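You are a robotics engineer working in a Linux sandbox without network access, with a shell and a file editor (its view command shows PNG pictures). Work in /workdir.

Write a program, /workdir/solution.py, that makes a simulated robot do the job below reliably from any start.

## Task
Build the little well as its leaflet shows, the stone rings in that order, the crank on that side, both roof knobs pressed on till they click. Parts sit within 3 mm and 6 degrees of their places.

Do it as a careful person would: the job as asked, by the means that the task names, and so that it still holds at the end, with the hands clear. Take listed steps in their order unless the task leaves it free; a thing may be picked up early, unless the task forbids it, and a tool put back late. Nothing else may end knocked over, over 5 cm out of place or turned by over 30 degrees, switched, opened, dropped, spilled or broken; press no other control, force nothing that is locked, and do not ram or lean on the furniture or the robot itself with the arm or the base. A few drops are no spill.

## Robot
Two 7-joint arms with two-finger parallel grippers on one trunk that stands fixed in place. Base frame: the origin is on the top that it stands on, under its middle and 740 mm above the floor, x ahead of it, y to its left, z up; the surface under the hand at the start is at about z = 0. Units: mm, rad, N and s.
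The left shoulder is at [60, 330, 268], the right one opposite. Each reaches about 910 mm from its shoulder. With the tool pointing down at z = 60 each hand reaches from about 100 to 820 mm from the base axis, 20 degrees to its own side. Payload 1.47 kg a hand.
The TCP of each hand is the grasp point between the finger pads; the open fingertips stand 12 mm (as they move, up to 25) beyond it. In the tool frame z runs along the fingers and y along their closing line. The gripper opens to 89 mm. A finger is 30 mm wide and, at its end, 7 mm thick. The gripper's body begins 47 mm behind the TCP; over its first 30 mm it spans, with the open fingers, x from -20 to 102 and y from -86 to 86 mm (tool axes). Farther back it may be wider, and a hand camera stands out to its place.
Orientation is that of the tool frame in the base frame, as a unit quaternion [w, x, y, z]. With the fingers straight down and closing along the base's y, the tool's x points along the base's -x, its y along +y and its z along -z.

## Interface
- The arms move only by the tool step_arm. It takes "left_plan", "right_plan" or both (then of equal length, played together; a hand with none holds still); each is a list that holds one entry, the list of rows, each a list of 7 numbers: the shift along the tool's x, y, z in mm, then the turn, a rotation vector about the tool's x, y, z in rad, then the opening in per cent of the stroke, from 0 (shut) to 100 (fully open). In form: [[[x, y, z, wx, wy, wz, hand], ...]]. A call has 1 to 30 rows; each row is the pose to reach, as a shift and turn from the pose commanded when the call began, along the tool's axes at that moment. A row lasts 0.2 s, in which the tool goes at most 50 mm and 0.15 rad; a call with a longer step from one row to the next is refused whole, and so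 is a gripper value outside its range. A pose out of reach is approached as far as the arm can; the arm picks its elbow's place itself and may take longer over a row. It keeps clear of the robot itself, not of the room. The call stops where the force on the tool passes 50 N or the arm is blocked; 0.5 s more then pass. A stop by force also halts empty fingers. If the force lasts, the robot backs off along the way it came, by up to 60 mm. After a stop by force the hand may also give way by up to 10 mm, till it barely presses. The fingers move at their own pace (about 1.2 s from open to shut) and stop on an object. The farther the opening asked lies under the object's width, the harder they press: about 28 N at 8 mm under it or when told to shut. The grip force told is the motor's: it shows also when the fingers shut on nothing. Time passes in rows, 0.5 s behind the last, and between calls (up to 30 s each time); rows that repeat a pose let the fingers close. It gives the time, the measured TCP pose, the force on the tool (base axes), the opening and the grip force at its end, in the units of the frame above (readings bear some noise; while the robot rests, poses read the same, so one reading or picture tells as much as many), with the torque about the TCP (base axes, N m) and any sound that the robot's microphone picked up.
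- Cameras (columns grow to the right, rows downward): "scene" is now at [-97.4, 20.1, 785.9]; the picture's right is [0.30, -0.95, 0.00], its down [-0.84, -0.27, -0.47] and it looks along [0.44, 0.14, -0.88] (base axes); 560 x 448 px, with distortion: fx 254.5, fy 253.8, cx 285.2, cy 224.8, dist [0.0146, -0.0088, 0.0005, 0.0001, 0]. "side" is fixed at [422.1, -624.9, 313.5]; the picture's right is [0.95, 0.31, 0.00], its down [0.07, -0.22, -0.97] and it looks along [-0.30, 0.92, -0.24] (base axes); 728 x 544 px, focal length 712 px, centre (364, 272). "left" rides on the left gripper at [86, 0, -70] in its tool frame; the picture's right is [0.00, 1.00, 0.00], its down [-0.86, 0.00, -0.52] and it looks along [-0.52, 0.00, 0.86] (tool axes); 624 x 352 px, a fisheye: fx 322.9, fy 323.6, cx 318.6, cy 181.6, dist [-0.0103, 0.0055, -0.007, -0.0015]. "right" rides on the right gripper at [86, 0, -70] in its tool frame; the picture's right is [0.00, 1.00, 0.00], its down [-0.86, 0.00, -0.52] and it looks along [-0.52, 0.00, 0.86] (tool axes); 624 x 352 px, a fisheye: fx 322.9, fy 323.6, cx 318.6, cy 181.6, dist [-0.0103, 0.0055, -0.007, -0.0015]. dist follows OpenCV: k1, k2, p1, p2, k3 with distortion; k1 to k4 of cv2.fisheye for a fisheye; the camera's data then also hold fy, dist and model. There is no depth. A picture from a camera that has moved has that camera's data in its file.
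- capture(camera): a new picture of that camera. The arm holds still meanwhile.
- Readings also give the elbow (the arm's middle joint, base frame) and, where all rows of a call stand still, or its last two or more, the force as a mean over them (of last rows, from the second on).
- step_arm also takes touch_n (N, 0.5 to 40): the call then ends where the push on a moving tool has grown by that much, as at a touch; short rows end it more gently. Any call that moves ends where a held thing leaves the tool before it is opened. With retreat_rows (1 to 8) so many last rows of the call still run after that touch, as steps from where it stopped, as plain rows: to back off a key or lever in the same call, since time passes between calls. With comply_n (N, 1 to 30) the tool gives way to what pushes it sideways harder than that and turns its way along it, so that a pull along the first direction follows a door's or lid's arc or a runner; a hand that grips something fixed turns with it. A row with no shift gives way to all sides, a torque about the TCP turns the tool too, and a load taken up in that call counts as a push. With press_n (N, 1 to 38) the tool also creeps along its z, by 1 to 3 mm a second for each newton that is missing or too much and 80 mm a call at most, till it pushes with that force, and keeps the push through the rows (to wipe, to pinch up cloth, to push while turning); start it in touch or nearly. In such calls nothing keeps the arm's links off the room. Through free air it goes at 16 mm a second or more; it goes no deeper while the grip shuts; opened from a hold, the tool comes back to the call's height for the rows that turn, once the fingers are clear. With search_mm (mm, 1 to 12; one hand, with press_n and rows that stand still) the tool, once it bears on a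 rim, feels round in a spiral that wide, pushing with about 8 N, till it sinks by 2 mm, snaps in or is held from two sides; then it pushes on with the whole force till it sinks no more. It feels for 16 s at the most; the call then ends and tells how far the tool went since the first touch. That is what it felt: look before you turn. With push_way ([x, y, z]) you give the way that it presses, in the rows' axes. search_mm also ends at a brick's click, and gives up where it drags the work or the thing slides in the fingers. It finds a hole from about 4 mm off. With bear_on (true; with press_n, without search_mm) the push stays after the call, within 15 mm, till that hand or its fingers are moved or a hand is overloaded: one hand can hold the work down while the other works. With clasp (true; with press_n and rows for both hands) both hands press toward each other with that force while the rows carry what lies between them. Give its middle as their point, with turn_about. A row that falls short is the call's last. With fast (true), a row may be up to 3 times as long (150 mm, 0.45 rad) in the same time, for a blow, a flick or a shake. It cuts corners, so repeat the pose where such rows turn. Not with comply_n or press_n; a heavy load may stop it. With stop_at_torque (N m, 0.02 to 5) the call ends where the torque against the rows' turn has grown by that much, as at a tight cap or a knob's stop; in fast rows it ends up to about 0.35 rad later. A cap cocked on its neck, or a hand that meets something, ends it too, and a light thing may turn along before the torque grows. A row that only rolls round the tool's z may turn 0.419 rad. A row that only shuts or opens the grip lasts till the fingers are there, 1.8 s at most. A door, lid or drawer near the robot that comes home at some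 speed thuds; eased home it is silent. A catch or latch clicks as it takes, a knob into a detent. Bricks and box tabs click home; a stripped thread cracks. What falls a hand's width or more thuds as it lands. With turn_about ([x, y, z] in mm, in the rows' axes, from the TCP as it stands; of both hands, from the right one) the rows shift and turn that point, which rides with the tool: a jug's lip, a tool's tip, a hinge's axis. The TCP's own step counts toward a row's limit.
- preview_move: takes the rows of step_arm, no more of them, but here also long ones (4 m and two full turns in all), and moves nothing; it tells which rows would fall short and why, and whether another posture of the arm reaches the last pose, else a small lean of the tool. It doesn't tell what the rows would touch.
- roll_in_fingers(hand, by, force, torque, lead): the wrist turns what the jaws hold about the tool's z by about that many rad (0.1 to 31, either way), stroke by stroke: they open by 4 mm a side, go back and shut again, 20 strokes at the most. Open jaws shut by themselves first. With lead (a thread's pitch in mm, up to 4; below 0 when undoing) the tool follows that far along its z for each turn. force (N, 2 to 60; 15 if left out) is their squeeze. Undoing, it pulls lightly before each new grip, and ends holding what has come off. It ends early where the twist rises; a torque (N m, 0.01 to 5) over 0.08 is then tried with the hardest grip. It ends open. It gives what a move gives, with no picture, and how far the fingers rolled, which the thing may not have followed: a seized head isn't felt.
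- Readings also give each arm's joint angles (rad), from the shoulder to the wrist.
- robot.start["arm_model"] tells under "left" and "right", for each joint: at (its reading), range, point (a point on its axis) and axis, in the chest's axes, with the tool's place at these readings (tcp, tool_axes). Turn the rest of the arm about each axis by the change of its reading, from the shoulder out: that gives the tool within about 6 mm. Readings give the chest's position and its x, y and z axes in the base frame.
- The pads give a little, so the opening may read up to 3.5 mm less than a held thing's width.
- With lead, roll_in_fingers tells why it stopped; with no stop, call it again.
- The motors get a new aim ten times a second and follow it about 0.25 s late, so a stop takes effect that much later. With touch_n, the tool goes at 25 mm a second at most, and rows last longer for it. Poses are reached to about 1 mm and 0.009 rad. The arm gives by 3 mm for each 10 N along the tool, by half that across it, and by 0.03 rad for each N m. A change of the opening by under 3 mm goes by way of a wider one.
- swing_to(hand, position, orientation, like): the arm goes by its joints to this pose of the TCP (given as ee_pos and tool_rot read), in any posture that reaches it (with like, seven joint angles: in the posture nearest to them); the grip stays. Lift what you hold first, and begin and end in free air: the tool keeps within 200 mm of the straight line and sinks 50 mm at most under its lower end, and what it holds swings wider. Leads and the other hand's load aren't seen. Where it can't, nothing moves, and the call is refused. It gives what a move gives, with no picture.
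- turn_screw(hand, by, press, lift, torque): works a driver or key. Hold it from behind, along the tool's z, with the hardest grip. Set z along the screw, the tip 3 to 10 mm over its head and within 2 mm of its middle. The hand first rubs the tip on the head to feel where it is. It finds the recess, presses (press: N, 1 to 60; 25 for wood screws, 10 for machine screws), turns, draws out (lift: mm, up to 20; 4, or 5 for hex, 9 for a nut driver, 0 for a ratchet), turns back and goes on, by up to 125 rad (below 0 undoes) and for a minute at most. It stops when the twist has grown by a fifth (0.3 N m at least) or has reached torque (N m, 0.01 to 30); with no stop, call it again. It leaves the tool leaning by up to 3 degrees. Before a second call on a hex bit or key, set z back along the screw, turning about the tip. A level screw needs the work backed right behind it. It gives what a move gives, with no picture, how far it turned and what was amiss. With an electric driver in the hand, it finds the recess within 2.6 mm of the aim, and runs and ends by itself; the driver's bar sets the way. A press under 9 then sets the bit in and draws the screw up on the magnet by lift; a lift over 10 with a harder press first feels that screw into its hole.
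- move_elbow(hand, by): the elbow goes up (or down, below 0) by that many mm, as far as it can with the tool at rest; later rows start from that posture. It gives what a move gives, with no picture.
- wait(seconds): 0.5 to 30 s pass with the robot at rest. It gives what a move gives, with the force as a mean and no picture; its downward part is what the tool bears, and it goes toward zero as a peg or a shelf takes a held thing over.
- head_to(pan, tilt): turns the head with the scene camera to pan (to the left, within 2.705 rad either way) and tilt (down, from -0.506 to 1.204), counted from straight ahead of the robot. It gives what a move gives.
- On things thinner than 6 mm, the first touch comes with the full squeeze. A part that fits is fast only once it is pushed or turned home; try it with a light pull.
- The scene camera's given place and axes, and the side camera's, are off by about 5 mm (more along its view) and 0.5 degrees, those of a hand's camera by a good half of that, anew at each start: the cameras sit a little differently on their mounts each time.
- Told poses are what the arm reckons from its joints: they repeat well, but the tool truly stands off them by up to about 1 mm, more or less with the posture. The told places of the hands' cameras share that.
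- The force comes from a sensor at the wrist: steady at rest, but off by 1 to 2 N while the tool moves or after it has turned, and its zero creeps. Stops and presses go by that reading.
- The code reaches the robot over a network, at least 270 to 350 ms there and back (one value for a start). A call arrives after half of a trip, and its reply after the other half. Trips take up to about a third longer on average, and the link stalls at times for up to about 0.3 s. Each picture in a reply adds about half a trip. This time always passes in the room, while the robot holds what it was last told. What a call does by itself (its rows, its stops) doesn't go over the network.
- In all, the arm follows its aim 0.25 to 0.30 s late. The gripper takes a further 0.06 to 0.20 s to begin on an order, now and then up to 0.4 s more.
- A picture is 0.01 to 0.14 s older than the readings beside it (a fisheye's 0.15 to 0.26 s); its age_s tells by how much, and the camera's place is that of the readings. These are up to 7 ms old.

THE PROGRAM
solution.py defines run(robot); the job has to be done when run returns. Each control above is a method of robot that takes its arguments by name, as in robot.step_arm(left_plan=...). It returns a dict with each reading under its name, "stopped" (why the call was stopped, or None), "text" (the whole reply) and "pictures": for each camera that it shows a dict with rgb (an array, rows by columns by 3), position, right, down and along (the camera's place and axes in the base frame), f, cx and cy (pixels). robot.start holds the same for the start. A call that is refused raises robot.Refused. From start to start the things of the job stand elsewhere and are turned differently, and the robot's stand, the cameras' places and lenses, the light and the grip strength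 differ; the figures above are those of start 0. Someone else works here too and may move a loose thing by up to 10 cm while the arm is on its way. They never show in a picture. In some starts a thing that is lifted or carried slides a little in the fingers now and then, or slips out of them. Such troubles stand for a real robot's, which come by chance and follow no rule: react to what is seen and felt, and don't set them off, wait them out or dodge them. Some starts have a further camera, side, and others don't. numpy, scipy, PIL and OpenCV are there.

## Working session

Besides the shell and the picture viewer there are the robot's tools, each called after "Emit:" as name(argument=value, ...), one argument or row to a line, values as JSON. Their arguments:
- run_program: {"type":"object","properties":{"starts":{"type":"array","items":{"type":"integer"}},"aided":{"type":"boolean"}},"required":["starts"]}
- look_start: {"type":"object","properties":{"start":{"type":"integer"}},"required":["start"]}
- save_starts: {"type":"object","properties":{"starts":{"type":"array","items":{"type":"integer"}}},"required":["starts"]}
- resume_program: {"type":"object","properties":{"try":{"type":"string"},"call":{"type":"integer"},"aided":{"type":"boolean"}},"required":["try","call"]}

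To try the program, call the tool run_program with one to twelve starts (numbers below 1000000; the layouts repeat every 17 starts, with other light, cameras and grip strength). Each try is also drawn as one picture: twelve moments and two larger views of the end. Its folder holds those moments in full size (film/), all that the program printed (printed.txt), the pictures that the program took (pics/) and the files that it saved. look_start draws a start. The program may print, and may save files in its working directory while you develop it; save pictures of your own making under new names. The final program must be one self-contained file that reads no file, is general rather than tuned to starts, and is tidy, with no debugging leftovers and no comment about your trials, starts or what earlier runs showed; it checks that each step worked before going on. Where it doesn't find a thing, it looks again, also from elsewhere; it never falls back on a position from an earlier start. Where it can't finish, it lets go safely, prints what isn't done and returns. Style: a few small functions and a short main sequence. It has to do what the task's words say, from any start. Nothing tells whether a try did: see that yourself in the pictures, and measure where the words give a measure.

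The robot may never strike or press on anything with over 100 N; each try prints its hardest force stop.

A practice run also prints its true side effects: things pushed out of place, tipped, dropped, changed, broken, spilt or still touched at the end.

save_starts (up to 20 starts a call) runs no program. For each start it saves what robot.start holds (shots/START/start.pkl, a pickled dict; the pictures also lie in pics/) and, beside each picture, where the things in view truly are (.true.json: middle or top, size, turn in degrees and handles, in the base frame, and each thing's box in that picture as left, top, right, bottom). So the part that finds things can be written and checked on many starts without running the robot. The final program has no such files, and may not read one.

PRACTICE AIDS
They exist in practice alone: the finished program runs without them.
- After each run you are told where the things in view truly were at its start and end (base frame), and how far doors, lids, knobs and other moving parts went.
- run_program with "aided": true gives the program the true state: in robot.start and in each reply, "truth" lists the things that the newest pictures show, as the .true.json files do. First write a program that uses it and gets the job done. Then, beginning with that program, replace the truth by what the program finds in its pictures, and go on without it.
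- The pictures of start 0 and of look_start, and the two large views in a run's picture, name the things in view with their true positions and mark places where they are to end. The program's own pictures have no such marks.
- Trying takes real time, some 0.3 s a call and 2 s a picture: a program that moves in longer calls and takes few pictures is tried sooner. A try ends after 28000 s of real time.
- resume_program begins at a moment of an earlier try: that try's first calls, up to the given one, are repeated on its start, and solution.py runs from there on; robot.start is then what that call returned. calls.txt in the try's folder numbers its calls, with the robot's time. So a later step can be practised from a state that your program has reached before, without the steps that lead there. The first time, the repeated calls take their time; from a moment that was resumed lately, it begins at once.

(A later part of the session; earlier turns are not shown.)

```bash
cd /workdir; cat src/50_room.py
```

```text
# ---------------------------------------------------------------- finding things

SURE, LIKELY = 0.24, 0.19  # the least scores of a fit that are believed: at first sight, and after a close look


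class Thing:
    """A thing of the kit. Its riders are the parts that stand in it or on it.

    Once it has been handled it may have fallen, and its haunts are the poses above the table that it may be in."""

    def __init__(self, name, pose=None):
        self.name, self.kind, self.pose, self.riders, self.haunts = name, KINDS[name], pose, [], []
        self.tugs = []

    @property
    def solids(self):
        return [] if self.pose is None else placed(self.pose, self.kind.shape)

    @property
    def laden(self):
        """Its kind, with the riders as part of the shape."""
        if not self.riders:
            return self.kind
        more = placed(inv(self.pose), [solid for rider in self.riders for solid in rider.solids])
        return self.kind._replace(shape=self.kind.shape + more, period=360)

    @property
    def forms(self):
        """The kinds that it may look like."""
        return [KINDS[self.name], *TUMBLED.get(self.name, [])] if self.haunts and not self.riders else [self.laden]

    @property
    def sure(self):
        return LIKELY if self.haunts else SURE

    def lose(self):
        """Gives up its pose, so that it is looked for anew."""
        self.haunts, self.pose = [*self.haunts[-3:], self.pose], None

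    def adopt(self, found):
        self.kind = self.kind if self.riders else found.kind
        self.move_to(found.pose)

    def move_to(self, pose):
        for rider in self.riders:
            rider.pose = pose @ inv(self.pose) @ rider.pose
        self.pose = pose


class Room:
    """What is known of the place. Things not known are taken to be no higher than the clutter."""

    def __init__(self):
        self.wall, self.wall_strength, self.idle_arm = 2000, 0.12, []
        self.forget_kit()

    def forget_kit(self):
        self.base, self.leaflet, self.block = Thing("base"), Thing("leaflet"), Thing("block")
        self.clutter, self.parts, self.views = 275, [], []
        self.ghosts, self.shunned = [], []

    @property
    def posts(self):
        """The posts that stand on the base, by the number of their socket."""
        return {int(spot(inv(self.base.pose) @ part.pose)[0] > 0): part for part in self.base.riders if part.name == "post"}

    @property
    def roof(self):
        """The roof, once it is on."""
        return next((part for part in self.base.riders if part.name == "roof"), None)

    @property
    def loose(self):
        return [part for part in self.parts if part not in self.base.riders]

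    @contextmanager
    def without(self, parts):
        """The room as if these parts were gone."""
        every, self.parts = self.parts, [part for part in self.parts if part not in parts]
        yield
        self.parts = every

    def fixed(self):
        wall = box((-500, 1500), (self.wall, self.wall + 500), (0, 1500))
        return [wall, *HEAD_POLE, *self.idle_arm, *self.leaflet.solids[:1]]

    def things(self, but=()):
        return [solid for thing in (self.base, self.block, *self.parts) if thing not in but for solid in thing.solids]

    def floor(self):
        return placed(shift(z=self.clutter), TABLE)

    def solids(self):
        return self.fixed() + self.things() + self.floor() + self.ghosts

    def tall(self):
        """What the wrist may meet when it comes low."""
        return placed(shift(z=-15), self.floor()) + [solid for solid in self.things() + self.ghosts if solid.half.max() > 12
                                                     and solid.pose[2, 3] + abs(solid.pose[2, :3]) @ solid.half > 40]

    def note(self, view):
        """Keeps a view of the table, and takes the wall to stand just behind the table's edge in it."""
        self.views.append(view)
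        strength, edge = table_edge(view, int(spot(view.camera)[1]) + 30)
        if strength > self.wall_strength:
            self.wall, self.wall_strength = edge + 5, strength

    def search(self, thing, views, middle, half, decoys=(), yaws=None):
        """The best fit for a thing within half of the middle, apart from the other things."""
        kind, others = thing.kind, self.things([thing, *thing.riders])
        others += self.leaflet.solids[:1] if thing is not self.leaflet else []
        alike = [solid for other in (self.block, *self.parts) for solid in other.solids
                 if other not in (thing, *thing.riders) and likeness(kind.paint, np.array(PAINTS[other.kind.paint][0])) > 0.5]
        plan, fits = Plan(views, middle[:2], half, [*HEAD_POLE, *decoys, *(alike if thing.haunts else others)]), []
        for form in thing.forms[:2]:
            guesses = plan.guesses(kind if thing.riders else form, np.eye(4), yaws or range(0, form.period or 1, 5))
            if thing.haunts:
                guesses += plan.guesses(form, form.lying[0], range(0, 360, 5), 10) if form.lying else []
                guesses = [landed(form, pose, views[-1], others) for pose in guesses] + thing.haunts
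            fits += [settle(form, pose, views, HEAD_POLE + others, *((6, 2) if thing.haunts else ())) for pose in guesses]
        fits = [found for found in fits if np.median(distance([*others, *decoys], moved(found.pose, found.kind.probes))) > 2]
        return max(fits, key=lambda found: found.score, default=NOTHING)


def landed(kind, pose, view, solids):
    """Where a part rests on the solids that, in the view, seems to lie on the table in this pose."""
    middle = spot(pose @ kind.shape[0].pose)
    rise = spot(dropped(kind.shape, pose, solids) @ kind.shape[0].pose)[2] - middle[2]
    sight = spot(view.camera) - middle
    return dropped(kind.shape, shift(*sight[:2] * rise / sight[2]) @ pose, solids)


def postures_like(thing, found, solids):
    """The forms and poses that a fallen thing may have where one fit has it."""
    axis = found.pose[:, 2] if found.kind.lying else found.pose[:, 0]
    along = shift(*spot(found.pose @ found.kind.shape[0].pose)[:2]) @ turn(z=np.angle(axis[:2] @ (1, 1j), deg=True))
    for form in thing.forms:
        yield form, found.pose
        for rest in (np.eye(4), *form.lying):
            for spin in spins(30 if max(form.shape[0].half) < 15 and (form.period or not is_upright(rest)) else 180):
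                yield form, dropped(form.shape, along @ spin @ shift(*-spot(rest @ form.shape[0].pose)[:2]) @ rest, solids)


def look_from(arm, poses, costs):
    """The view from the best of the poses, in a list that is empty if the arm doesn't get there."""
    try:
        return [] if arm.travel(poses, costs) is None else [arm.look()]
    except Trouble as trouble:
        print(f"Leaving out a look: {trouble}")
        return []


def look_down(arm, target, distances, turned=0, lean=0, arounds=range(0, 360, 60)):
    """Takes a picture round a spot from above, with its long side about along y unless turned."""
    ways = [moved(turn(z=around) @ turn(y=lean + more), (0, 0, -1)) for around in arounds for more in (0, 15)]
    poses = arm.view_poses(np.array(target), np.unique(np.round(ways, 6), axis=0), distances)
    cameras = turn(z=turned) @ poses @ arm.mount
    costs = 100 * (1 + cameras[:, 2, 2]) + 10 * (1 + poses[:, 2, 2]) + 8 * abs(cameras[:, 0, 0]) * (not lean)
    covered = [hidden(arm.room.things(), np.array([target]) + (0, 0, 8), spot(pose @ arm.mount))[0] for pose in poses[::12]]
    views = look_from(arm, poses, costs + 30 * np.repeat(covered, 12) + norm(spot(poses) - target, axis=1) / 15 * bool(lean))
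    for view in views:
        arm.room.note(view)
    return views


def park(arm):
    """Takes an arm high over the table; gives the solids that it then takes up."""
    arm.travel([shift(*(arm.foot + (270, -50, 350))) @ turn(z=yaw) @ DOWN for yaw in range(-60, 61, 30)])
    return arm.solids(range(1, 8)) + [ball(110, moved(arm.pose, (20, 0, -70)))]


def find_base(arm, room):
    start = spot(arm.pose)[1] - 100
    for x, dy in itertools.product((280, 480, 150), (0, -250, 250, -500)):
        views = look_down(arm, (x, start + dy, 0), (400, 440))
        found = room.search(room.base, views, (x, start + dy), (300, 450)) if views else NOTHING
        if found.score > SURE:
            room.base.pose = found.pose
            return
    raise Trouble("didn't find the base")


def find_leaflet(arm, room):
    x, y, _ = spot(room.base.pose)
    for dy in (0, 150, -150, 300, -300):
        look_down(arm, (x + 200, y + dy, 0), (400, 440))
        found = room.search(room.leaflet, room.views, (x + 280, y), (160, 500), yaws=range(-110, -69))
        if found.score > SURE:
            room.leaflet.pose, room.clutter = found.pose, 170
            return
    raise Trouble("didn't find the leaflet")


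def examine(arm, room, thing, hunch, decoys):
    """Looks closely at what may be the thing: from above and then from all round, where false fits fail."""
    views = look_down(arm, hunch, (190, 230, 280), 45, 20 * (hunch[2] > 40))
    found = room.search(thing, views, hunch, (150, 150), decoys) if views else NOTHING
    log('above', found.score, None if found.pose is None else untwist(found.pose))
    if thing is not room.block and found.score > 0.7 * SURE:
        room.ghosts += placed(found.pose, found.kind.shape)
        for around in (0, 120, 240):
            views += look_down(arm, middle_of(found), (150, 190, 230), lean=32, arounds=around + np.array([-30, 0, 30]))
        others = room.things([thing])
        fits = [settle(form, pose, views, HEAD_POLE + others, 6, 4) for form, pose in postures_like(thing, found, others)]
        found = max(fits, key=lambda found: found.score)
        DEV('examined', arm, thing, views, found, fits)
    return found, views


def middle_of(found):
    return moved(found.pose, found.kind.probes).mean(0)


def find(arm, room, thing, around):
    """Finds a thing in the views so far, or else in new ones, first from over a spot. What isn't sure is looked at closely."""
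    x, y, _ = spot(room.base.pose)
    lookouts = [(x + dx, y + dy) for dx in (-130, 130) for dy in (-190, 0, 190)]
    lookouts = [around[:2], around[:2], *sorted(lookouts, key=lambda at: norm(at - around[:2]))]
    room.ghosts = [solid for pose in thing.haunts for solid in placed(pose, thing.kind.shape)]
    views = room.views[-1:] if thing.haunts else room.views[-6:]
    for lap in range(3):
        decoys = []
        for k, at in enumerate(lookouts):
            found = room.search(thing, views, (x, y), np.array([300, 320]) + 12 * k, decoys) if views else NOTHING
            plain = not thing.haunts and found.score > SURE * (1 if len(views) > 2 else 1.5)
            if not plain and found.score > SURE / 2:
                hunch = middle_of(found)
                log('hunch', thing.name, k, found.score, untwist(found.pose))
                room.ghosts += placed(found.pose, found.kind.shape)
                found, views = examine(arm, room, thing, hunch, decoys)
                decoys.append(ball(12, hunch))
            log('find', thing.name, [form is found.kind for form in thing.forms], k, found.score, None if found.pose is None else untwist(found.pose))
            if found.score > LIKELY:
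                room.ghosts = []
                return thing.adopt(found._replace(pose=faced(thing.name, found.pose, views, room.things([thing]))))
            views = look_down(arm, (*at, 0), (270, 310), 90 * ((k + lap) % 2), 25 * (k == 1))
    raise Missing(f"didn't find the {thing.name}")


def find_posts(room):
    """Finds which way the two posts stand in their block."""
    block = room.block
    block.pose = settle(block.kind, block.pose, room.views, (), 8).pose
    block.riders = [Thing("post", faced("post", block.pose @ nest, room.views, block.solids)) for nest in NESTS]
    room.parts = list(block.riders)


def calibrate_on_base(arm, room):
    views = []
    for yaw in (90, 180, 270):
        offers = list(itertools.product((0, -20, 20), (115, 145, 185)))
        poses = [shift(*spot(room.base.pose)[:2], z) @ turn(z=yaw + more) @ DOWN for more, z in offers]
        views += look_from(arm, poses, [abs(more) / 4 + z / 4 for more, z in offers])
    if len(views) < 2:
        raise Trouble("couldn't get a close look at the base")
    room.base.pose = calibrate(arm, room.base.kind.shape, room.base.pose, views)


def survey(arm, room):
    """Finds the base, the leaflet and all parts, and calibrates the hand's camera."""
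    find_base(arm, room)
    find_leaflet(arm, room)
    x, y, _ = spot(room.base.pose)
    for dx, dy in ((110, 170), (-110, 170), (-130, -150), (110, -150)):
        look_down(arm, (x + dx, y + dy, 0), (300, 340))
    find(arm, room, room.block, np.array([x, y + 150]))
    find_posts(room)
    room.clutter = 55
    calibrate_on_base(arm, room)
    find_posts(room)
    for name in ("roof", "beam", "windlass", "red ring", "cream ring", "grey ring", "grey ring", "knob", "knob", "pail"):
        room.parts.append(Thing(name))
        find(arm, room, room.parts[-1], np.array([x - 100, y + 100]))
```

```bash
cd /workdir; cat src/60_pick.py
```

```text
# ---------------------------------------------------------------- ways to hold a part

SLANTS = (0, 8, -8, 16, -16, 24, -24, 32, -32, 42, -42, 52, -52)
LYING_SLANTS = (58, 50, 42, 34, 24, 0)
GAPS = (7, 5, 3.5, 2.5)  # between each open finger and the part
SWAY = 3  # how far the roof may stand off where it was seen
DETOUR = 35  # what it costs to set a part down on the way


def grasp(width, depth, slant):
    """The tool's pose round the origin, slanted about its closing line, with its lowest corner at this depth."""
    aside = 11 * np.tanh(slant / 22)
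    over = (depth - (15 - abs(aside)) * np.sin(np.radians(abs(slant)))) / np.cos(np.radians(slant))
    return turn(y=slant) @ DOWN @ shift(aside, 0, over - fingertip(width))


def holds_of(part):
    """The tool's poses in a part's frame, by point, yaw, half turn and slant; their costs; and which do for building."""
    kind, (width, points, depth, yaws, rolls) = part.kind, part.kind.pinch
    grasps = [grasp(width, depth, slant) for slant in SLANTS]
    if kind.lying and not is_upright(part.pose):
        grasps += [turn(y=tilt(part.pose) * side) @ grasp(width, width / 2 - 1.8, -side * slant)
                   for side in (1, -1) for slant in LYING_SLANTS]
    holds = np.array([[[shift(*point) @ turn(x=roll) @ turn(z=yaw + half) @ grasps for half in (0, 180)]
                       for yaw in yaws] for point in points for roll in rolls])
    lean = 180 - tilt(holds)
    rank = np.arange(len(holds)).reshape(-1, 1, 1, 1) // len(rolls)
    askew = abs(np.sin(np.radians(2 * np.reshape(yaws, (-1, 1, 1))))) * bool(kind.period)
    tips = (holds @ [[-15, 15], [0, 0], [fingertip(width)] * 2, [1, 1]])[..., 2, :]
    free = Arm.hand_room(holds.reshape(-1, 4, 4), hand_spheres(width + 2), kind.shape).reshape(lean.shape) > 0
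    builds = free & (rank == 0) & (lean < 38) & (tips.min(-1) > 0.5) & (not kind.rolls)
    return holds, np.where(free, lean / 2 + DETOUR * (lean > 45) + 3 * rank + 5 * askew, np.inf), builds


def clearance(arm, width, tools, solids, gap=GAPS[-1]):
    """How far the hand keeps from the solids when it comes down to these poses, open by the gap, and shuts to the width.

    What overhangs its way down is checked finely, and the roof is passed with room to sway."""
    spread, shut = hand_spheres(width + 2 * gap), hand_spheres(width)
    clear = np.min([arm.hand_room(tools, shut, solids),
                    *(arm.hand_room(arm.over(tools, rise), spread, solids) for rise in (0, 15, 35, 60, 90, 120))], 0)
    overhangs = [solid for solid in solids if 80 < spot(solid.pose)[2] < 180]
    near = (clear > 0) & (clear < 30)
    for rise in range(5, 150, 5) if overhangs and near.any() else ():
        passing = arm.hand_room(arm.over(tools[near], rise), spread, overhangs)
        clear[near] = np.minimum(clear[near], passing - min(rise / 10, SWAY if arm.room.roof else 0))
    return clear


def tightness(arm, width, tools, solids):
    clear = clearance(arm, width, tools, solids)
    return np.where(clear > 1, 200 / np.maximum(clear, 1) ** 2, np.inf)


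def opening_at(arm, room, part, tool):
    """The opening that leaves the most play, to the part as well as to what stands round it."""
    width, solids = part.kind.pinch.width, room.things([part])
    return width + 2 * max(GAPS, key=lambda gap: min(gap, clearance(arm, width, tool[None], solids, gap)[0]))


def strain(arm, tools):
    """The cost of the postures at these poses, which is more where the arm can't rise from them as it is."""
    joints, costs = arm.postures(tools)
    return costs / 4 + 20 * ~arm.follow(joints, [arm.over(tools, rise) for rise in (25, 50, 75)])


def awkwardness(arm, room, width, tools, costs, but):
    """Adds the cost of having the hand at these poses: infinite if it can't get there without touching other things."""
    hand, solids = hand_spheres(width), room.things(but) + room.fixed() + arm.column
    terms = (lambda some: np.where((tilt(some) > 113) & (arm.hand_room(some, hand, TABLE) > 0.8), 0, np.inf),
             lambda some: tightness(arm, width, some, solids),
             lambda some: 8 * (arm.hand_room(some, hand[hand[:, 3] > 10], room.floor()) < 0),
             lambda some: strain(arm, some),
             lambda some: arm.postures(arm.over(some, 70))[1] / 4)
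    costs = costs + np.zeros(tools.shape[:-2])
    for term in terms:
        left = np.isfinite(costs)
        costs[left] += term(tools[left]) if left.any() else 0
    return costs


def hold_options(arm, room, part, place):
    """The ways to hold the part, what each costs, and with which it goes straight to its place, if it has one."""
    (holds, costs, builds), width = holds_of(part), part.kind.pinch.width
    take = awkwardness(arm, room, width, part.pose @ holds, costs, [part])
    give = np.full(take.shape, np.inf)
    if place:
        give = awkwardness(arm, room, width, room.base.pose @ place.pose @ holds, np.where(builds, 0, np.inf), [part])
        give = give.min({0: (1, 2), 180: 2, 360: ()}[part.kind.period], keepdims=True) + np.zeros(take.shape)
        give -= np.nan_to_num(give.min(), posinf=0)
    left = np.isfinite(take)
    return holds[left], (take + np.minimum(give, DETOUR + 15))[left], (give < DETOUR + 15)[left]


def shaded_knobs(room):
    """The knobs, not handled yet, that would be hard to get at once the roof is on."""
    roof = placed(room.base.pose @ ROOF, KINDS["roof"].shape)
    return [part for part in room.loose
            if part.name == "knob" and not part.haunts and distance(roof, spot(part.pose) + (0, 0, 129)) < 33]


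def choose(arm, room, name, place):
    """The part to pick up next: one of this name that was handled before, or the handiest, or one that is in its way."""
    if name == "roof" and shaded_knobs(room):
        return shaded_knobs(room)[0]
    named, offers = [part for part in room.loose if part.name == name], []
    detour = max(DETOUR - 10 * len(room.shunned), 10)
    named = [part for part in named if part.haunts] or named
    for part in named:
        others = [other for other in room.loose if other is not part]
        with room.without(others):
            holds, costs, _ = hold_options(arm, room, part, place)
            tools = part.pose @ holds
            joints = arm.postures(tools)[0] if len(tools) else None
        if len(tools):
            tight = np.array([np.where(arm.wrist_room(joints, other.solids) > 12, 0, np.inf)
                              + tightness(arm, part.kind.pinch.width, tools, other.solids) for other in others] + [0 * costs])
            costs += np.minimum(tight, detour).sum(0) + shunning(room, tools)
            worst = tight[:, costs.argmin()]
            offers.append((costs.min(), others[worst.argmax()] if worst.max() > detour else part))
            log('offer', name, costs.min(), offers[-1][1].name, worst.max())
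    return min(offers, key=lambda offer: offer[0])[1] if offers else named[0]


def shunning(room, tools):
    """The cost of being like poses in which there was trouble."""
    return sum(20 * (norm((tools - pose)[:, :2, 3], axis=1) < 80) * np.exp(-2 * ((tools - pose)[:, :3, :3] ** 2).sum((1, 2)))
               for pose in room.shunned)


# ---------------------------------------------------------------- picking up

def raised(arm, room, tools):
    """The poses lifted until the hand and its load are well over the things."""
    rises, solids, hand = np.arange(168, -1, -6), room.things() + room.floor(), np.vstack([arm.hand, hand_spheres(0)])
    clear = np.cumprod([arm.hand_room(arm.over(tools, rise), hand, solids) > 12 for rise in rises], 0)
    return np.array([arm.over(tool, rises[max(count - 1, 0)]) for count, tool in zip(clear.sum(0), tools)])


def lift(arm, room):
    """Raises the hand over the things. Where the robot's own body is in the way, the hand first draws away from it."""
    for _ in range(4):
        rise = spot(raised(arm, room, arm.aim[None])[0] - arm.aim)[2]
        try:
            return arm.trace(arm.climb(arm.aim, 0, rise, 15)) if rise > 1 else None
        except Refusal:
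            away = min((spot(arm.aim) - [arm.foot, (0, 0, 0)]) * (1, 1, 0), key=norm)
            log('lift fell short', spot(arm.aim), away)
            arm.move(shift(*12 * unit(away)) @ arm.aim)
    raise NoWay("couldn't lift the hand")


def go_over(arm, room, tools, costs):
    """Goes over the best of the poses from which the tool can come straight down; gives its index."""
    order = np.argsort(costs)[:np.isfinite(costs).sum()]
    for some in (order[k:k + 12] for k in range(0, min(len(order), 60), 12)):
        best = arm.travel(raised(arm, room, tools[some]), costs[some], tools[some])
        if best is not None:
            return some[best]
    raise NoWay("found no clear way")


def come_down(arm, tool, force):
    """Goes over the pose and then down to it; tells whether a touch stopped it."""
    rise = max(spot(arm.aim - tool)[2], 0)
    arm.move(arm.over(tool, rise))
    return bool(arm.step(arm.climb(tool, rise, 0, 5), touch_n=force))


def look_again(arm, room, part):
    """Finds the part anew under the hand, for it may have been moved."""
    thing = room.block if part in room.block.riders else part
    view, before, screens = arm.look(), thing.pose, room.things([thing, *thing.riders])
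    found = settle(thing.laden, before, [view], screens)
    other = room.search(thing, [view], spot(before), (170, 170))
    log('look', part.name, found.score, untwist(inv(before) @ found.pose)[[0, 1, 5]], 'other', other.score, untwist(other.pose) if other.score else None)
    DEV('hover', arm, part, view, before, found.pose)
    if found.score > max(thing.sure, other.score / (1.4 if thing.haunts else 1.1)):
        room.views.append(view)
    else:
        found, room.views = NOTHING if thing.haunts else other, [view]
    if found.score < thing.sure:
        room.shunned.append(arm.pose)
        thing.haunts = thing.haunts or [before]
        return find(arm, room, thing, spot(before))
    thing.adopt(found)
    part.pose = faced(part.name, part.pose, room.views[-5:] if part.haunts else room.views[-3:], room.things([part]))
    if thing is not part and settle(part.kind, part.pose, [view], room.things([part])).score < SURE / 2:
        thing.riders.remove(part)
        look_again(arm, room, part)


def shut_on(arm, room, part, hold):
    """Takes a last look at the part between the fingers, centres them on it and shuts them."""
    view, screens = arm.look(), room.things([part])
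    found, earlier = (fit(part.kind.shape, part.pose, [one], (2, 2, 0, 0, 0, 2), screens, shift(*spot(arm.aim)))
                      for one in (view, room.views[-1]))
    log('between', found.score, 'of', earlier.score, found.seen, untwist(inv(part.pose) @ found.pose)[[0, 1, 5]], 'hold', untwist(inv(DOWN) @ arm.aim)[3:])
    DEV('between', arm, part, view, part.pose)
    if found.score < max(part.sure, 0.55 * earlier.score):
        raise Trouble(f"the {part.name} isn't between the fingers")
    off = spot(found.pose @ hold) - spot(part.pose @ hold)
    if norm(off) > 1:
        arm.move(shift(*off) @ arm.aim)
    spin = heading(inv(found.pose) @ faced(part.name, found.pose, [*room.views[-3:], view], screens))
    arm.set_grip(0)
    log('shut', arm.opening, 'spin', spin)
    room.views = []
    if abs(arm.opening - part.kind.pinch.width + 1) > 4:
        raise Trouble(f"missed the {part.name}")
    return inv(hold) @ turn(z=45 * round(spin / 45))  # flat sides come to lie against the pads


def drag_way(part, points, solids):
    """The shift that leaves a part the most room: rather one in which it rolls, and one not tried before."""
    ways = spot(spins(15) @ shift(30))
    rooms = np.minimum(distance(solids, points + np.multiply.outer((0.2, 0.6, 1), ways)[:, :, None]), 30)
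    merit = (rooms.mean(2) + rooms.min(2)).sum(0) - (part.kind.shape[0].kind == "rod") * abs(ways @ (part.pose @ part.kind.shape[0].pose)[:3, 2])
    part.tugs.append(ways[np.argmax(merit - sum(np.maximum(ways @ way, 0) ** 2 / 30000 for way in part.tugs))])
    return shift(*part.tugs[-1])


def drag(arm, room, part):
    """Draws a low part out from where the fingers can't get round it, with their shut tips pressed on it."""
    points = skin(part.solids, 6) + (0, 0, 2)
    if points[:, 2].max() > 70:
        raise Trouble(f"can't get at the {part.name}")
    way = drag_way(part, points, room.things([part]) + room.fixed() + arm.column)
    columns = moved(part.pose, part.kind.pinch.points)[:, None] + dots([0], [0], np.arange(0, 30, 0.5))
    tops = [column[distance(part.solids, column) < 0.5][-1] for column in columns if distance(part.solids, column[0]) < 0.5]
    tools = np.array([shift(*top) @ spin @ turn(y=slant) @ DOWN @ shift(15 * np.sign(slant), 0, -fingertip(0))
                      for top in tops for spin in spins(30) for slant in SLANTS])
    arm.set_grip(0)
    costs = awkwardness(arm, room, 0, tools, (180 - tilt(tools)) / 2 + shunning(room, tools), [part])
    tool = tools[go_over(arm, room, tools, awkwardness(arm, room, 0, way @ tools, costs, [part]))]
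    log('drag', part.name, spot(way), spot(tool), 180 - tilt(tool))
    come_down(arm, shift(z=-4) @ tool, 3)
    arm.step(straight(arm.aim, way @ arm.aim, 4), press_n=5, push_way=(-arm.aim[2, :3]).tolist())
    part.lose()
    lift(arm, room)


def pick(arm, room, part, place):
    """Picks the part up, unless it has been moved or has to be; tells whether it is then held ready for its place."""
    holds, costs, ready = hold_options(arm, room, part, place)
    arm.grip = max(arm.grip, part.kind.pinch.width + 2 * GAPS[0])
    try:
        best = go_over(arm, room, part.pose @ holds, costs + shunning(room, part.pose @ holds))
    except NoWay:
        return drag(arm, room, part)
    kind, hold, planned = part.kind, holds[best], part.pose @ holds[best]
    log('hold', part.name, 'cost', costs[best], 'ready', ready[best], 'lean', 180 - tilt(hold), spot(hold))
    arm.set_grip(opening_at(arm, room, part, planned))
    hover = arm.aim
    look_again(arm, room, part)
    part.pose = min(part.pose @ spins(part.kind.period), key=lambda pose: norm(untwist(inv(planned) @ pose @ hold)[3:]))
    off = untwist(inv(planned) @ part.pose @ hold)
    if part.kind is not kind or norm(off[:3]) > 8 or norm(off[3:]) > 12 or arm.aim is not hover:
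        return False
    if come_down(arm, part.pose @ hold, 5):
        raise Trouble(f"touched something on the way to the {part.name}")
    held = shut_on(arm, room, part, hold)
    if part in room.block.riders:
        room.block.riders.remove(part)
    part.haunts = [part.pose] + ([room.base.pose @ shift(z=up) @ place.pose for up in (0, place.depth)] if place else [])
    DEV('gripped', arm, part)
    arm.carry(part, held)
    lift(arm, room)
    DEV('lifted', arm, part)
    return ready[best]
```

```bash
cd /workdir; cat src/20_parts.py; cat src/30_sight.py
```

```text
# ---------------------------------------------------------------- the kit and the robot as solids

# A paint is a tint and its spread; a tint is log brightness, red over green and green over blue against the table.
PAINTS = {"wood": ((-0.5, 0.19, 0.1), (0.5, 0.07, 0.12)), "pine": ((-0.38, 0.18, 0.19), (0.5, 0.07, 0.12)),
          "brass": ((-0.46, 0.2, 0.44), (0.5, 0.07, 0.17)), "tin": ((-0.88, 0, -0.13), (0.45, 0.065, 0.085)),
          "green": ((-0.58, -0.07, 0.03), (0.3, 0.04, 0.06)), "slate": ((-0.85, 0.01, -0.13), (0.3, 0.05, 0.07)),
          "grey": ((-0.35, 0, -0.03), (0.35, 0.04, 0.04)), "cream": ((-0.28, 0.04, 0.05), (0.35, 0.04, 0.04)),
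          "red": ((-0.47, 0.23, -0.02), (0.5, 0.07, 0.07)), "print": ((-0.66, -0.02, -0.05), (0.3, 0.06, 0.08)),
          "lit tin": ((-0.2, -0.04, -0.065), (0.35, 0.025, 0.035))}

# The probes are points that show the paint; after a turn by the period about z the part looks the same.
# If it can fall over, it then lies in one of these poses. If it is tipped up, a roll about x brings it down again.
Kind = namedtuple("Kind", "shape paint probes period pinch lying rolls", defaults=[None, (), ()])
# The fingers close on this width, along y turned by one of the yaws and of the rolls, at one of the points
# (the first is the one to build with); their tips reach so deep past that point.
Pinch = namedtuple("Pinch", "width points depth yaws rolls", defaults=[(0,), (0,)])
ANY_YAW = range(0, 180, 15)


def ring(paint, radius):
    return Kind([rod(radius, (0.8, 12)), rod(19.3, (12, 12))], paint, spot(spins(30) @ shift(22.7, 0, 12)), 0,
                Pinch(2 * radius, [(0, 0, 6)], 4, ANY_YAW))


def windlass(roll):
    shape = [rod(7.9, (-44, 44), ALONG_X), rod(2.9, (-59, 68.4), ALONG_X), rod(8.6, (-12.8, 12.8), ALONG_X),
             box((65, 67.6), (0, 20.2), (-2, 2)), rod(2.6, (67.6, 82.3), shift(y=18) @ ALONG_X)]
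    return Kind(placed(shift(z=8) @ turn(x=roll), shape), "wood", dots((-40, -30, -20, 20, 30, 40), [0], [8]), 360,
                Pinch(16, dots((0, 28, -28), [0], [8]), 6, rolls=(0, 15, -15, 30, -30)))


def on_edge(kind, thickness, roll):
    """A flat part as it stands on its narrow side."""
    height = 2 * kind.shape[0].half[1]
    pose = shift(0, thickness / 2, height / 2) @ turn(x=90)
    probes = moved(pose, kind.probes) * (1, 0, 1)
    pinch = Pinch(thickness, np.multiply(kind.pinch.points, (1, 0, 0)) + (0, 0, height - 3), 3)
    return Kind(placed(pose, kind.shape) + placed(turn(z=180) @ pose, kind.shape[1:]), kind.paint,
                probes[probes[:, 2] > height - 16], 180, pinch, rolls=(roll, -roll))


def on_back(roof, roll, height):
    """The roof as it lies rolled over on its ridge; it is taken by an eave that stands up."""
    pose = shift(z=height) @ turn(x=-roll)
    pinch = Pinch(2, moved(pose, dots((0, 25, -25), [-36], [5.1])), 4, rolls=(125.7 - roll,))
    return Kind(placed(pose, roof.shape), roof.paint, moved(pose, roof.probes), 360, pinch, rolls=(roll - 61.7,))


ALONG_X = turn(y=90)
SHAFT, SEAT, ROOF = shift(0, 8.2, 14), shift(-44.9, -32.2, 14), shift(0, 20, 127)
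ROOF_HOLES = [(-52, 0, 37), (52, 0, 37)]
KNOB_TOP = 168  # over the foot of its post
SOCKETS = [shift(-52, 20, 14), shift(52, 20, 14)]
NESTS = [shift(-30, 0, 5), shift(30, 0, 5)]
SHEET = shift(z=6) @ turn(x=60)
KINDS = {
    "base": Kind([box((-77.9, 77.9), (-55.7, 55.7), (0, 12.5)), rod(18.3, (0, 46), SHAFT), rod(15.2, (46, 46), SHAFT),
                  rod(14.3, (0, 5.6), SEAT), rod(11.3, (5.6, 5.6), SEAT),
                  *(square(10.3, (0, 18.1), socket) for socket in SOCKETS),
                  *(square(6.4, (18.1, 18.1), socket) for socket in SOCKETS)],
                 "green", dots((-70, -20, 25, 70), (-48, -10, 48), [12]), 360),
    "leaflet": Kind([box((-210, 210), (0, 300), (-2, 0), SHEET), box((78.5, 169.5), (11, 77.5), (0, 0), SHEET),
                     *(box((-201, 201), (7.5, top), (0, 0), SHEET) for top in (94.5, 182, 269.5)),
                     *(box(u, (95, 269), (0, 0), SHEET) for u in ((-101, 0), (0, 101)))],
                    "print", moved(SHEET, dots((85, 110, 135, 160), (18, 40), [0])), 360),
    "block": Kind([box((-50, 50), (-18, 18), (0, 5)), *(square(17, (0, 18), nest) for nest in NESTS)],
                  "pine", dots((-42, -18, 18, 42), (-12, 12), [23]), 180),
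    "grey ring": ring("grey", 26.7),
    "cream ring": ring("cream", 26.7),
    "red ring": ring("red", 28.7),
    "pail": Kind([rod(9.9, (0.5, 22.2)), rod(8.35, (22.2, 22.2)),
                  *(rod(0.65, (-3.5, 3.5), shift(z=22.5) @ turn(y=angle) @ shift(z=9.25) @ ALONG_X) for angle in (-66, -22, 22, 66))],
                 "tin", spot(spins(45) @ shift(4.2, 1.7, 22)), 180, Pinch(20, [(0, 0, 16)], 6, (0, 45, -45))),
    "post": Kind([square(5.9, (0, 111.7)), rod(2.95, (111.7, 156.5)), box((-4, 4), (-18.4, -6), (74.5, 78.5)),
                  *(box((-4, 4), y, (78.5, 87.2)) for y in ((-18.4, -15.4), (-7.9, -6)))],
                 "wood", dots([0], [0], range(30, 110, 10)), 360,
                 Pinch(12, dots([0], [0], (102, 58, 30)), 10, (0, 90)), [shift(z=6) @ ALONG_X @ turn(z=-90)]),
    "windlass": windlass(-17),
    "beam": Kind([box((-64, 64), (-8, 8), (0, 10)), *(rod(4.15, (10, 10), shift(x)) for x in (-52, 52))],
                 "wood", dots((-60, -40, -20, 0, 20, 40, 60), [0], [10]), 180, Pinch(16, dots((0, 28, -28, 54, -54), [0], [5]), 3)),
    "roof": Kind([box((-70, 70), (-7, 7), (9, 37)), *(rod(4.15, (37, 37), shift(x)) for x in (-52, 52)),
                  *(box((-70, 70), (0, 42), (-2, 0), turn(z=way) @ shift(0, 7, 27) @ turn(x=-35.5)) for way in (0, 180))],
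                 "slate", dots((-60, -20, 20, 60), (-28, 28), [12]), 180, Pinch(14, dots((0, 25, -25), [0], [33]), 4.5)),
    "knob": Kind([rod(7.2, (7.8, 11.1)), rod(6.7, (0.5, 7.8)), ball(6.8, (0, 0, 11.1)), rod(3.6, (0.5, 0.5))],
                 "brass", dots((-2, 2), (-2, 2), [9]), 0, Pinch(15, [(0, 0, 10.4)], 7.4, ANY_YAW),
                 [shift(z=6.7) @ turn(y=86), shift(z=11.4) @ turn(y=116)]),
}
TUMBLED = {"windlass": [windlass(roll) for roll in (197, 50, 90, 130, 270)],
           "beam": [on_edge(KINDS["beam"], 10, 42)],
           "roof": [on_back(KINDS["roof"], 134.7, 31), on_back(KINDS["roof"], 180, 37)],
           "pail": [KINDS["pail"]._replace(paint="lit tin", probes=dots((-3, 3), (-4, 4), (6, 16)), pinch=Pinch(20, [(0, 0, 16)], 6, ANY_YAW),
                                           lying=[shift(z=9.6) @ ALONG_X @ turn(z=roll) for roll in (90, 30, 150)])],
           **{name: [on_edge(kind, 12, 25)] for name, kind in KINDS.items() if "ring" in name}}
BRACKET_PROBES = np.vstack([dots((-2.5, 0, 2.5), (-10, -13.5), [77]), dots((-2.5, 2.5), [-17], (78, 82, 85.5))])
TABLE = [box((-500, 1500), (-1500, 1500), (-50, 0))]

# The arm stretched upward, from its foot with y outward: link, the ends of a capsule and its radius.
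LINKS = [(1, (0, 0, 170), (0, 10, 267), 50), (2, (0, -70, 267), (0, -70, 365), 52),
         (2, (0, 0, 365), (0, 0, 440), 48), (3, (0, 0, 440), (40, -10, 560), 52),
         (4, (52, 75, 560), (-15, 75, 660), 48), (4, (-25, 0, 660), (-25, 0, 740), 45),
         (5, (-25, 0, 800), (-25, -55, 903), 40), (6, (-25, 10, 903), (-101, 0, 903), 44),
         (6, (-101, 0, 940), (-101, 0, 1010), 43)]
HEAD_POLE = [rod(47, (0, 80)), box((-95, 70), (-27, 27), (80, 104)),
             rod(20, (0, 800), pose=shift(-2, 0, 104) @ turn(y=-14.3))]
# The robot refuses to bring these spheres, which ride on the tool, nearer to the arm's column.
GUARD = np.array([(-5, 49, -6, 41), (-5, -49, -6, 41), (0, 75, -54, 32), (0, -75, -54, 32), (-41, 0, -87, 38), (110, 0, -113, 41)])
DOWN = turn(y=180)
FULLY_OPEN = 88.8


def fingertip(opening):
    """How far the fingertips stand beyond the TCP."""
    return np.sqrt(55 ** 2 - (opening / 2 - 8.9) ** 2) - 30


def fingers(opening):
    tip, gap = fingertip(opening), opening / 2
    return [solid for side in (np.eye(4), turn(z=180)) for solid in placed(side, [
        box((-15, 15), (gap, gap + 7), (tip - 9, tip)), box((-15, 15), (gap, gap + 13), (-70, tip - 8)),
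        box((-15, 15), (gap, gap + 45), (-80, tip - 45))])]


def hand_spheres(opening):
    """The gripper with its camera as rows of x, y, z and radius in the tool frame."""
    tip, gap = fingertip(opening), opening / 2
    finger = [(x, gap + 3.5, tip - 3.5, 3.5) for x in (-11, -4, 4, 11)]
    finger += [(x, gap + y, tip, 0) for x in (-15, 15) for y in (0, 7)]
    finger += [(x, gap + 6.5, tip - back, 6.5) for x in (-9, 0, 9) for back in (14, 24, 34, 44)]
    finger += [(x, gap + 20, tip - 55, 10) for x in (-6, 6)]
    finger += [(x, 42 + 0.41 * opening, -45 - 0.29 * opening, 11) for x in (-5, 5)]
    finger += [(0, 30, -74, 26), (0, 28, -105, 32), (0, 8, -74, 26), (-47, 8, -92, 18), (88, 4, -80, 21)]
    return np.vstack([finger, np.multiply(finger, (1, -1, 1, 1)), [(60, 0, -104, 10), (0, 0, -135, 43)]])
# ---------------------------------------------------------------- pictures and fitting shapes to them

def camera_pose(picture):
    return np.vstack([np.column_stack([picture[key] for key in ("right", "down", "along", "position")]), (0, 0, 0, 1)])


class View:
    """A picture from an arm's fisheye camera, with the tool's pose and what the arm itself hides."""

    def __init__(self, picture, arm):
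        self.told = camera_pose(picture)
        self.focus = np.array([picture["f"], picture["fy"]])
        self.middle = np.array([picture["cx"], picture["cy"]])
        self.bend = np.r_[1, picture["dist"]][::-1]
        self.arm, self.tool = arm, arm.pose
        self.screens = placed(arm.pose, fingers(arm.opening)) + arm.solids(range(1, 4))
        self.rgb = cv2.GaussianBlur(picture["rgb"].astype(np.float32), (0, 0), 0.7)
        level = cv2.GaussianBlur(self.rgb, (0, 0), 4) + 0.15 * np.median(self.rgb)
        self.slopes = [cv2.Sobel(self.rgb, -1, dx, 1 - dx, scale=1 / 8) / level for dx in (1, 0)]
        self.noise = float(np.median(norm(self.slopes[0], axis=-1)))
        tint = np.log(self.rgb + 1) @ np.float32([[1 / 3, 1, 0], [1 / 3, -1, 1], [1 / 3, 0, -1]])
        self.tint = tint - np.median(tint[tint[..., 0] > np.percentile(tint[..., 0], 30)], 0)

    @property
    def camera(self):
        return self.told @ self.arm.mount_error

    def project(self, points, camera=None):
        """The pixels of points; those outside the lens's field get one far outside the picture."""
        p = moved(inv(self.camera if camera is None else camera), points)
        off = norm(p[..., :2], axis=-1) + 1e-9
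        angle = np.arctan2(off, p[..., 2])
        r = np.where(angle < 1.03, angle * np.polyval(self.bend, angle ** 2), 9)
        return p[..., :2] * (r / off)[..., None] * self.focus + self.middle

    def frames(self, pixels, rim=3):
        return ((pixels > rim) & (pixels < np.array(self.rgb.shape[1::-1]) - 1 - rim)).all(-1)

    def sees(self, points, screens=()):
        flat = points.reshape(-1, 3)
        clear = ~hidden([*self.screens, *screens], flat, spot(self.camera), 1.0)
        return (self.frames(self.project(flat)) & clear).reshape(points.shape[:-1])

    def tints(self, points):
        return sample(self.tint, self.project(points)[None])[0]


def sample(image, pixels):
    pixels = pixels.astype(np.float32)
    return cv2.remap(image, pixels[..., 0], pixels[..., 1], cv2.INTER_LINEAR, borderMode=cv2.BORDER_REPLICATE)


class Edges:
    """The visible edges of solids in one view, and the picture's edges across each of them."""
    STEP = 0.5

    def __init__(self, solids, view, screens):
        self.view, eye = view, spot(view.camera)
        points, ways = outline(solids, eye, max(1.0, norm(eye - spot(solids[0].pose)) / 120))
        seen = view.sees(points, screens) & ~hidden(solids, points, eye) & (points[:, 2] > 1.5)
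        self.share = seen.sum() / max(1, (~hidden(solids, points, eye) & (points[:, 2] > 1.5)).sum())
        self.points, self.pixels = points[seen], view.project(points[seen])
        self.along = unit(view.project(self.points + 0.2 * ways[seen]) - self.pixels)
        self.across = self.along @ [[0, 1], [-1, 0]]

    def offsets(self, motion=np.eye(4), camera=None):
        """How many pixels each edge moves across itself with this motion of the solids."""
        return ((self.view.project(moved(motion, self.points), camera) - self.pixels) * self.across).sum(1)

    def peaks(self, span):
        """Offsets across the edges, and the strength (0 to 1) of each picture edge that runs alike."""
        steps = np.arange(-np.ceil(span) - 1, np.ceil(span) + 1.1, self.STEP)
        line = self.pixels[:, None] + steps[:, None] * self.across[:, None]
        slope = np.stack([sum(sample(part, line + k * self.along[:, None]) for k in (-1.2, 0, 1.2)) / 3
                          for part in self.view.slopes], -1)
        across = norm((slope * self.across[:, None, None]).sum(-1), axis=-1)
        along = norm((slope * self.along[:, None, None]).sum(-1), axis=-1)
        before, at, after = across[:, :-2], across[:, 1:-1], across[:, 2:]
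        clean = np.maximum(at - along[:, 1:-1] - self.view.noise, 0)
        strength = (at > before) & (at >= after)
        exact = steps[1:-1] + self.STEP / 2 * (before - after) / np.minimum(before - 2 * at + after, -1e-9)
        return exact, strength * clean / (clean + self.view.noise + 0.012)

    def nearest(self, span):
        """The offset of the picture edge that belongs to each edge, and how sure that is."""
        offsets, strength = self.peaks(span)
        merit = strength * np.exp(-(offsets / span) ** 2)
        best = np.arange(len(merit)), merit.argmax(1)
        return np.clip(offsets[best], -2 * span, 2 * span), merit[best]


Fit = namedtuple("Fit", "pose score seen kind", defaults=[None])
NOTHING = Fit(None, 0.0, 0.0)


def fit(shape, pose, views, reach, screens=(), axes=None, search=True):
    """Moves a shape onto the pictures' edges, by up to reach: three shifts and turns along the axes."""
    reach = np.array(reach, float)
    free = np.flatnonzero(reach)
    pivot = shift(*spot(pose)) if axes is None else axes
    total = np.zeros(6)

    def motion(six):
        return pivot @ twist(six) @ inv(pivot)

    def look():
        every = [Edges(placed(motion(total) @ pose, shape), view, screens) for view in views]
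        every = [edges for edges in every if len(edges.points) > 5]
        back = inv(motion(total))
        return every, [np.stack([edges.offsets(motion(total + 0.1 * np.eye(6)[k]) @ back) * 10 for k in free], 1)
                       for edges in every]

    dice = np.random.default_rng(0)
    for share in (1, 0.3) if search else ():
        every, rates = look()
        if not every:
            return Fit(pose, 0.0, 0.0)
        trials = dice.uniform(-1, 1, (2000, len(free))) * reach[free] * share
        merit = 0
        for edges, rate in zip(every, rates):
            offsets = trials @ rate.T
            strength = edges.peaks(min(np.abs(offsets).max(), 40))[1]
            blur = max(0.7, 0.2 * offsets.std()) / Edges.STEP
            strength = cv2.GaussianBlur(strength, (2 * int(3 * blur) + 1, 1), blur) * 2.5 * blur
            columns = np.rint(offsets / Edges.STEP + strength.shape[1] // 2).astype(int)
            merit += np.minimum(strength, 1)[np.arange(len(rate)), columns.clip(0, strength.shape[1] - 1)].sum(1)
        total[free] += trials[np.argmax(merit)]
    for span in (2.5, 1.8, 1.2, 1.2):
        every, rates = look()
        if not every:
            return Fit(pose, 0.0, 0.0)
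        offsets, merit = np.hstack([edges.nearest(span) for edges in every])
        rate, prior = np.vstack(rates), 6 / reach[free] ** 2
        total[free] += np.linalg.solve((rate.T * merit) @ rate + np.diag(prior),
                                       rate.T @ (merit * offsets) - prior * total[free])
    return Fit(motion(total) @ pose, float(merit.mean()), float(sum(edges.share for edges in every)))


def calibrate(arm, shape, pose, views):
    """Works out how the arm's camera truly sits from views of a shape on the table; gives the shape's pose."""
    spread = np.array([5, 5, 5, 0.3, 0.3, 0.3, 50, 50, 0.2, 0.4, 0.4, 10])
    for reach in (12, 2):
        seen = [fit(shape, pose, [view], (reach, reach, reach, 1, 1, 3)).pose for view in views]
        every = [Edges(placed(at, shape), view, ()) for at, view in zip(seen, views)]
        level = shift(*spot(pose)[:2]) @ turn(z=heading(pose))

        def misses(x):
            return np.hstack([edges.offsets(level @ twist(x[6:]) @ inv(at), edges.view.told @ twist(x[:6]))
                              * 12 / np.sqrt(len(edges.points)) for at, edges in zip(seen, every)] + [x / spread])

        found = least_squares(misses, np.zeros(12)).x
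        arm.mount_error, pose = twist(found[:6]), level @ twist(found[6:])
    return pose


def likeness(paint, tints):
    middle, spread = PAINTS[paint]
    return np.exp(-(((tints - middle) / spread) ** 2).sum(-1) / 2)


def paint_match(kind, pose, views, screens):
    """How well the pictures show the kind's paint where the part would be, from 0 to 1."""
    probes = moved(pose, kind.probes)
    tints = np.vstack([view.tints(probes)[view.sees(probes, screens)] for view in views])
    return likeness(kind.paint, tints).sum() / (len(tints) + 0.5)


class Plan:
    """A piece of the table seen from above, put together from views for any height."""
    CELL = 2

    def __init__(self, views, middle, half, screens):
        self.views, self.screens, self.layers = views, screens, {}
        self.cells = grid(*(np.arange(m - h, m + h, self.CELL) for m, h in zip(middle, half)), [0])[:, :, 0]

    def layer(self, height):
        """For each view what it sees and its tints; and the edges of all, as vectors of twice their angle."""
        if height not in self.layers:
            points, seen, tints, edges = self.cells + (0, 0, height), [], [], 0
            for view in self.views:
                coarse = np.float32(view.sees(points[::3, ::3], self.screens))
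                seen.append(cv2.resize(cv2.erode(coarse, None), points.shape[1::-1]))
                pixels = view.project(points)
                tints.append(sample(view.tint, pixels))
                across, down = (sample(slope, pixels) for slope in view.slopes)
                u, v = (np.gradient(pixels, axis=axis).astype(np.float32) for axis in (0, 1))
                slope = across * (u[..., :1] + 1j * v[..., :1]) + down * (u[..., 1:] + 1j * v[..., 1:])
                strength = np.maximum(np.sqrt((across ** 2 + down ** 2).sum(-1)) - view.noise, 0)
                way = (slope ** 2).sum(-1)
                edges += seen[-1] * way / (abs(way) + 1e-9) * strength / (strength + view.noise + 0.012)
            shares = np.array(seen) / (sum(seen) + 0.3)
            edges = np.stack([edges.real, edges.imag], -1) / (sum(seen) + 0.3)[..., None]
            self.layers[height] = shares, np.array(tints), cv2.GaussianBlur(edges, (0, 0), 0.7).view(np.complex64)[..., 0]
        return self.layers[height]

    def read(self, maps, points, spots):
        """The values of maps (one for each point) at the points, when these are set down at each spot."""
        cells = spots[:, None] + np.rint(points[:, :2] / self.CELL).astype(int)
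        cells = cells.clip(0, np.array(self.cells.shape[:2]) - 1)
        return np.stack([one[cells[:, k, 0], cells[:, k, 1]] for k, one in enumerate(maps)], 1)

    def guesses(self, kind, rest, yaws, count=6):
        """Poses in which a part that rests like this may lie, the likeliest first."""
        solids, probes, above = placed(rest, kind.shape), moved(rest, kind.probes), np.array([0, 0, 1e4])
        points, ways = outline(solids, above, 1)
        keep = np.flatnonzero(~hidden(solids, points, above) & (abs(ways[:, 2]) < 0.9) & (points[:, 2] < 70))
        keep = keep[::len(keep) // 80 + 1]
        points, ways = points[keep], unit(ways[keep, :2]) @ (1, 1j)
        edges = [self.layer(5 * round(z / 5))[2] for z in points[:, 2]]
        shares, tints, _ = self.layer(5 * round(probes[:, 2].mean() / 5))
        paint = (shares * likeness(kind.paint, tints)).sum(0)
        painted, found = np.argwhere(paint > 0.25), []
        for yaw in yaws:
            turned = moved(turn(z=yaw), probes)
            spots = painted - np.rint(turned[len(turned) // 2, :2] / self.CELL).astype(int)
            match = self.read([paint] * len(probes), turned, spots).mean(1)
            spots, match = spots[match > 0.25], match[match > 0.25]
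            wanted = -(ways * np.exp(1j * np.radians(yaw))) ** 2
            merit = (self.read(edges, moved(turn(z=yaw), points), spots) * wanted.conj()).real.mean(1) * np.sqrt(match)
            found += [(merit[k], *(self.cells[0, 0, :2] + spots[k] * self.CELL), yaw) for k in np.argsort(-merit)[:400]]
        poses = []
        for _, x, y, yaw in sorted(found, reverse=True):
            pose = shift(x, y) @ turn(z=yaw) @ rest
            if all(np.abs(moved(pose, kind.probes) - moved(other, kind.probes)).max() > 12 for other in poses):
                poses.append(pose)
                if len(poses) == count:
                    break
        return poses


def settle(kind, pose, views, screens, reach=4, sway=0):
    """Fits a part to the views; the score also counts its paint, and is nil where little of it is seen.

    A part that doesn't simply rest on the table may also rise, sink and tilt by the sway."""
    probes = moved(pose, kind.probes)
    middle = probes.mean(0)
    sway *= not any(np.allclose(pose[2], rest[2], atol=0.02) for rest in (np.eye(4), *kind.lying))
    spin = np.clip(100 / (1 + norm((probes - middle)[:, :2], axis=1).max()), 4, 20) * bool(kind.period or tilt(pose) > 3)
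    found = fit(kind.shape, pose, views, (reach, reach, sway, 2 * sway, 2 * sway, spin), screens, shift(*middle))
    paint = paint_match(kind, found.pose, views, screens)
    return found._replace(score=found.score * np.sqrt(paint) * min(1, found.seen / 0.6), kind=kind)


def bracket_signs(pose, view, screens):
    """How much speaks for a post's bracket in this pose; below zero where it should show and doesn't."""
    shape = placed(pose, KINDS["post"].shape)
    edges, probes = Edges(shape[2:], view, [*shape[:2], *screens]), moved(pose, BRACKET_PROBES)
    paint = (likeness("brass", view.tints(probes)) - 0.2) * view.sees(probes, [*shape[:2], *screens])
    return paint.mean() + ((edges.nearest(1.5)[1].mean() - 0.25) * edges.share if len(edges.points) > 5 else 0)


def bail_signs(pose, view, screens):
    """The same for a pail's bail: a thin line, which can't be told where the rim is behind it."""
    arc = np.array([spot(shift(z=22.5) @ turn(y=angle) @ shift(z=9.25)) for angle in range(-72, 73, 4)])
    eye, pixels = spot(inv(pose) @ view.camera), view.project(moved(pose, arc))
    across = unit(np.gradient(pixels, axis=0)) @ [[0, 1], [-1, 0]] * view.focus / norm(eye)
    light = sample(view.tint[..., 0], pixels + np.add.outer((0, 1.4, -1.4), (-0.4, 0, 0.4)).reshape(9, 1, 1) * across)
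    over = light[:3] - light[3:].reshape(2, 3, -1)
    line = np.maximum(over.min(0), -over.max(0)).max(0).clip(0)
    behind = arc + (eye - arc) * (22.2 - arc[:, 2:]) / (eye[2] - arc[:, 2:])
    counts = np.clip(abs(norm(behind[:, :2], axis=1) - 9.1) - 1, 0, 1) * view.sees(moved(pose, arc), screens)
    return ((line / (line + 0.1) - 0.3) * counts).mean()


def faced(name, pose, views, screens):
    """Turns a post or a standing pail about its axis to where the views show its bracket or bail."""
    if name == "post":
        signs, yaws = bracket_signs, (0, 90, 180, 270)
    elif name == "pail" and is_upright(pose):
        signs, yaws = bail_signs, range(-90, 90, 2)
    else:
        return pose
    return max((pose @ turn(z=yaw) for yaw in yaws), key=lambda turned: sum(signs(turned, view, screens) for view in views))


def table_edge(view, beyond):
    """The strength and y of the longest step from light to dark that runs along x, beyond a given y."""
    cells = grid(spot(view.camera)[0] + np.arange(-200, 200, 8), np.arange(beyond, beyond + 500), [0])[:, :, 0]
    light = np.where(view.sees(cells), sample(view.tint[..., 0], view.project(cells)), np.nan)
    drop = np.sort(np.nan_to_num(light[:, :-6] - light[:, 6:], nan=-1), 0)[-24:].mean(0, where=np.arange(24)[:, None] < 8)
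    return drop.max(), beyond + 3 + drop.argmax()
```

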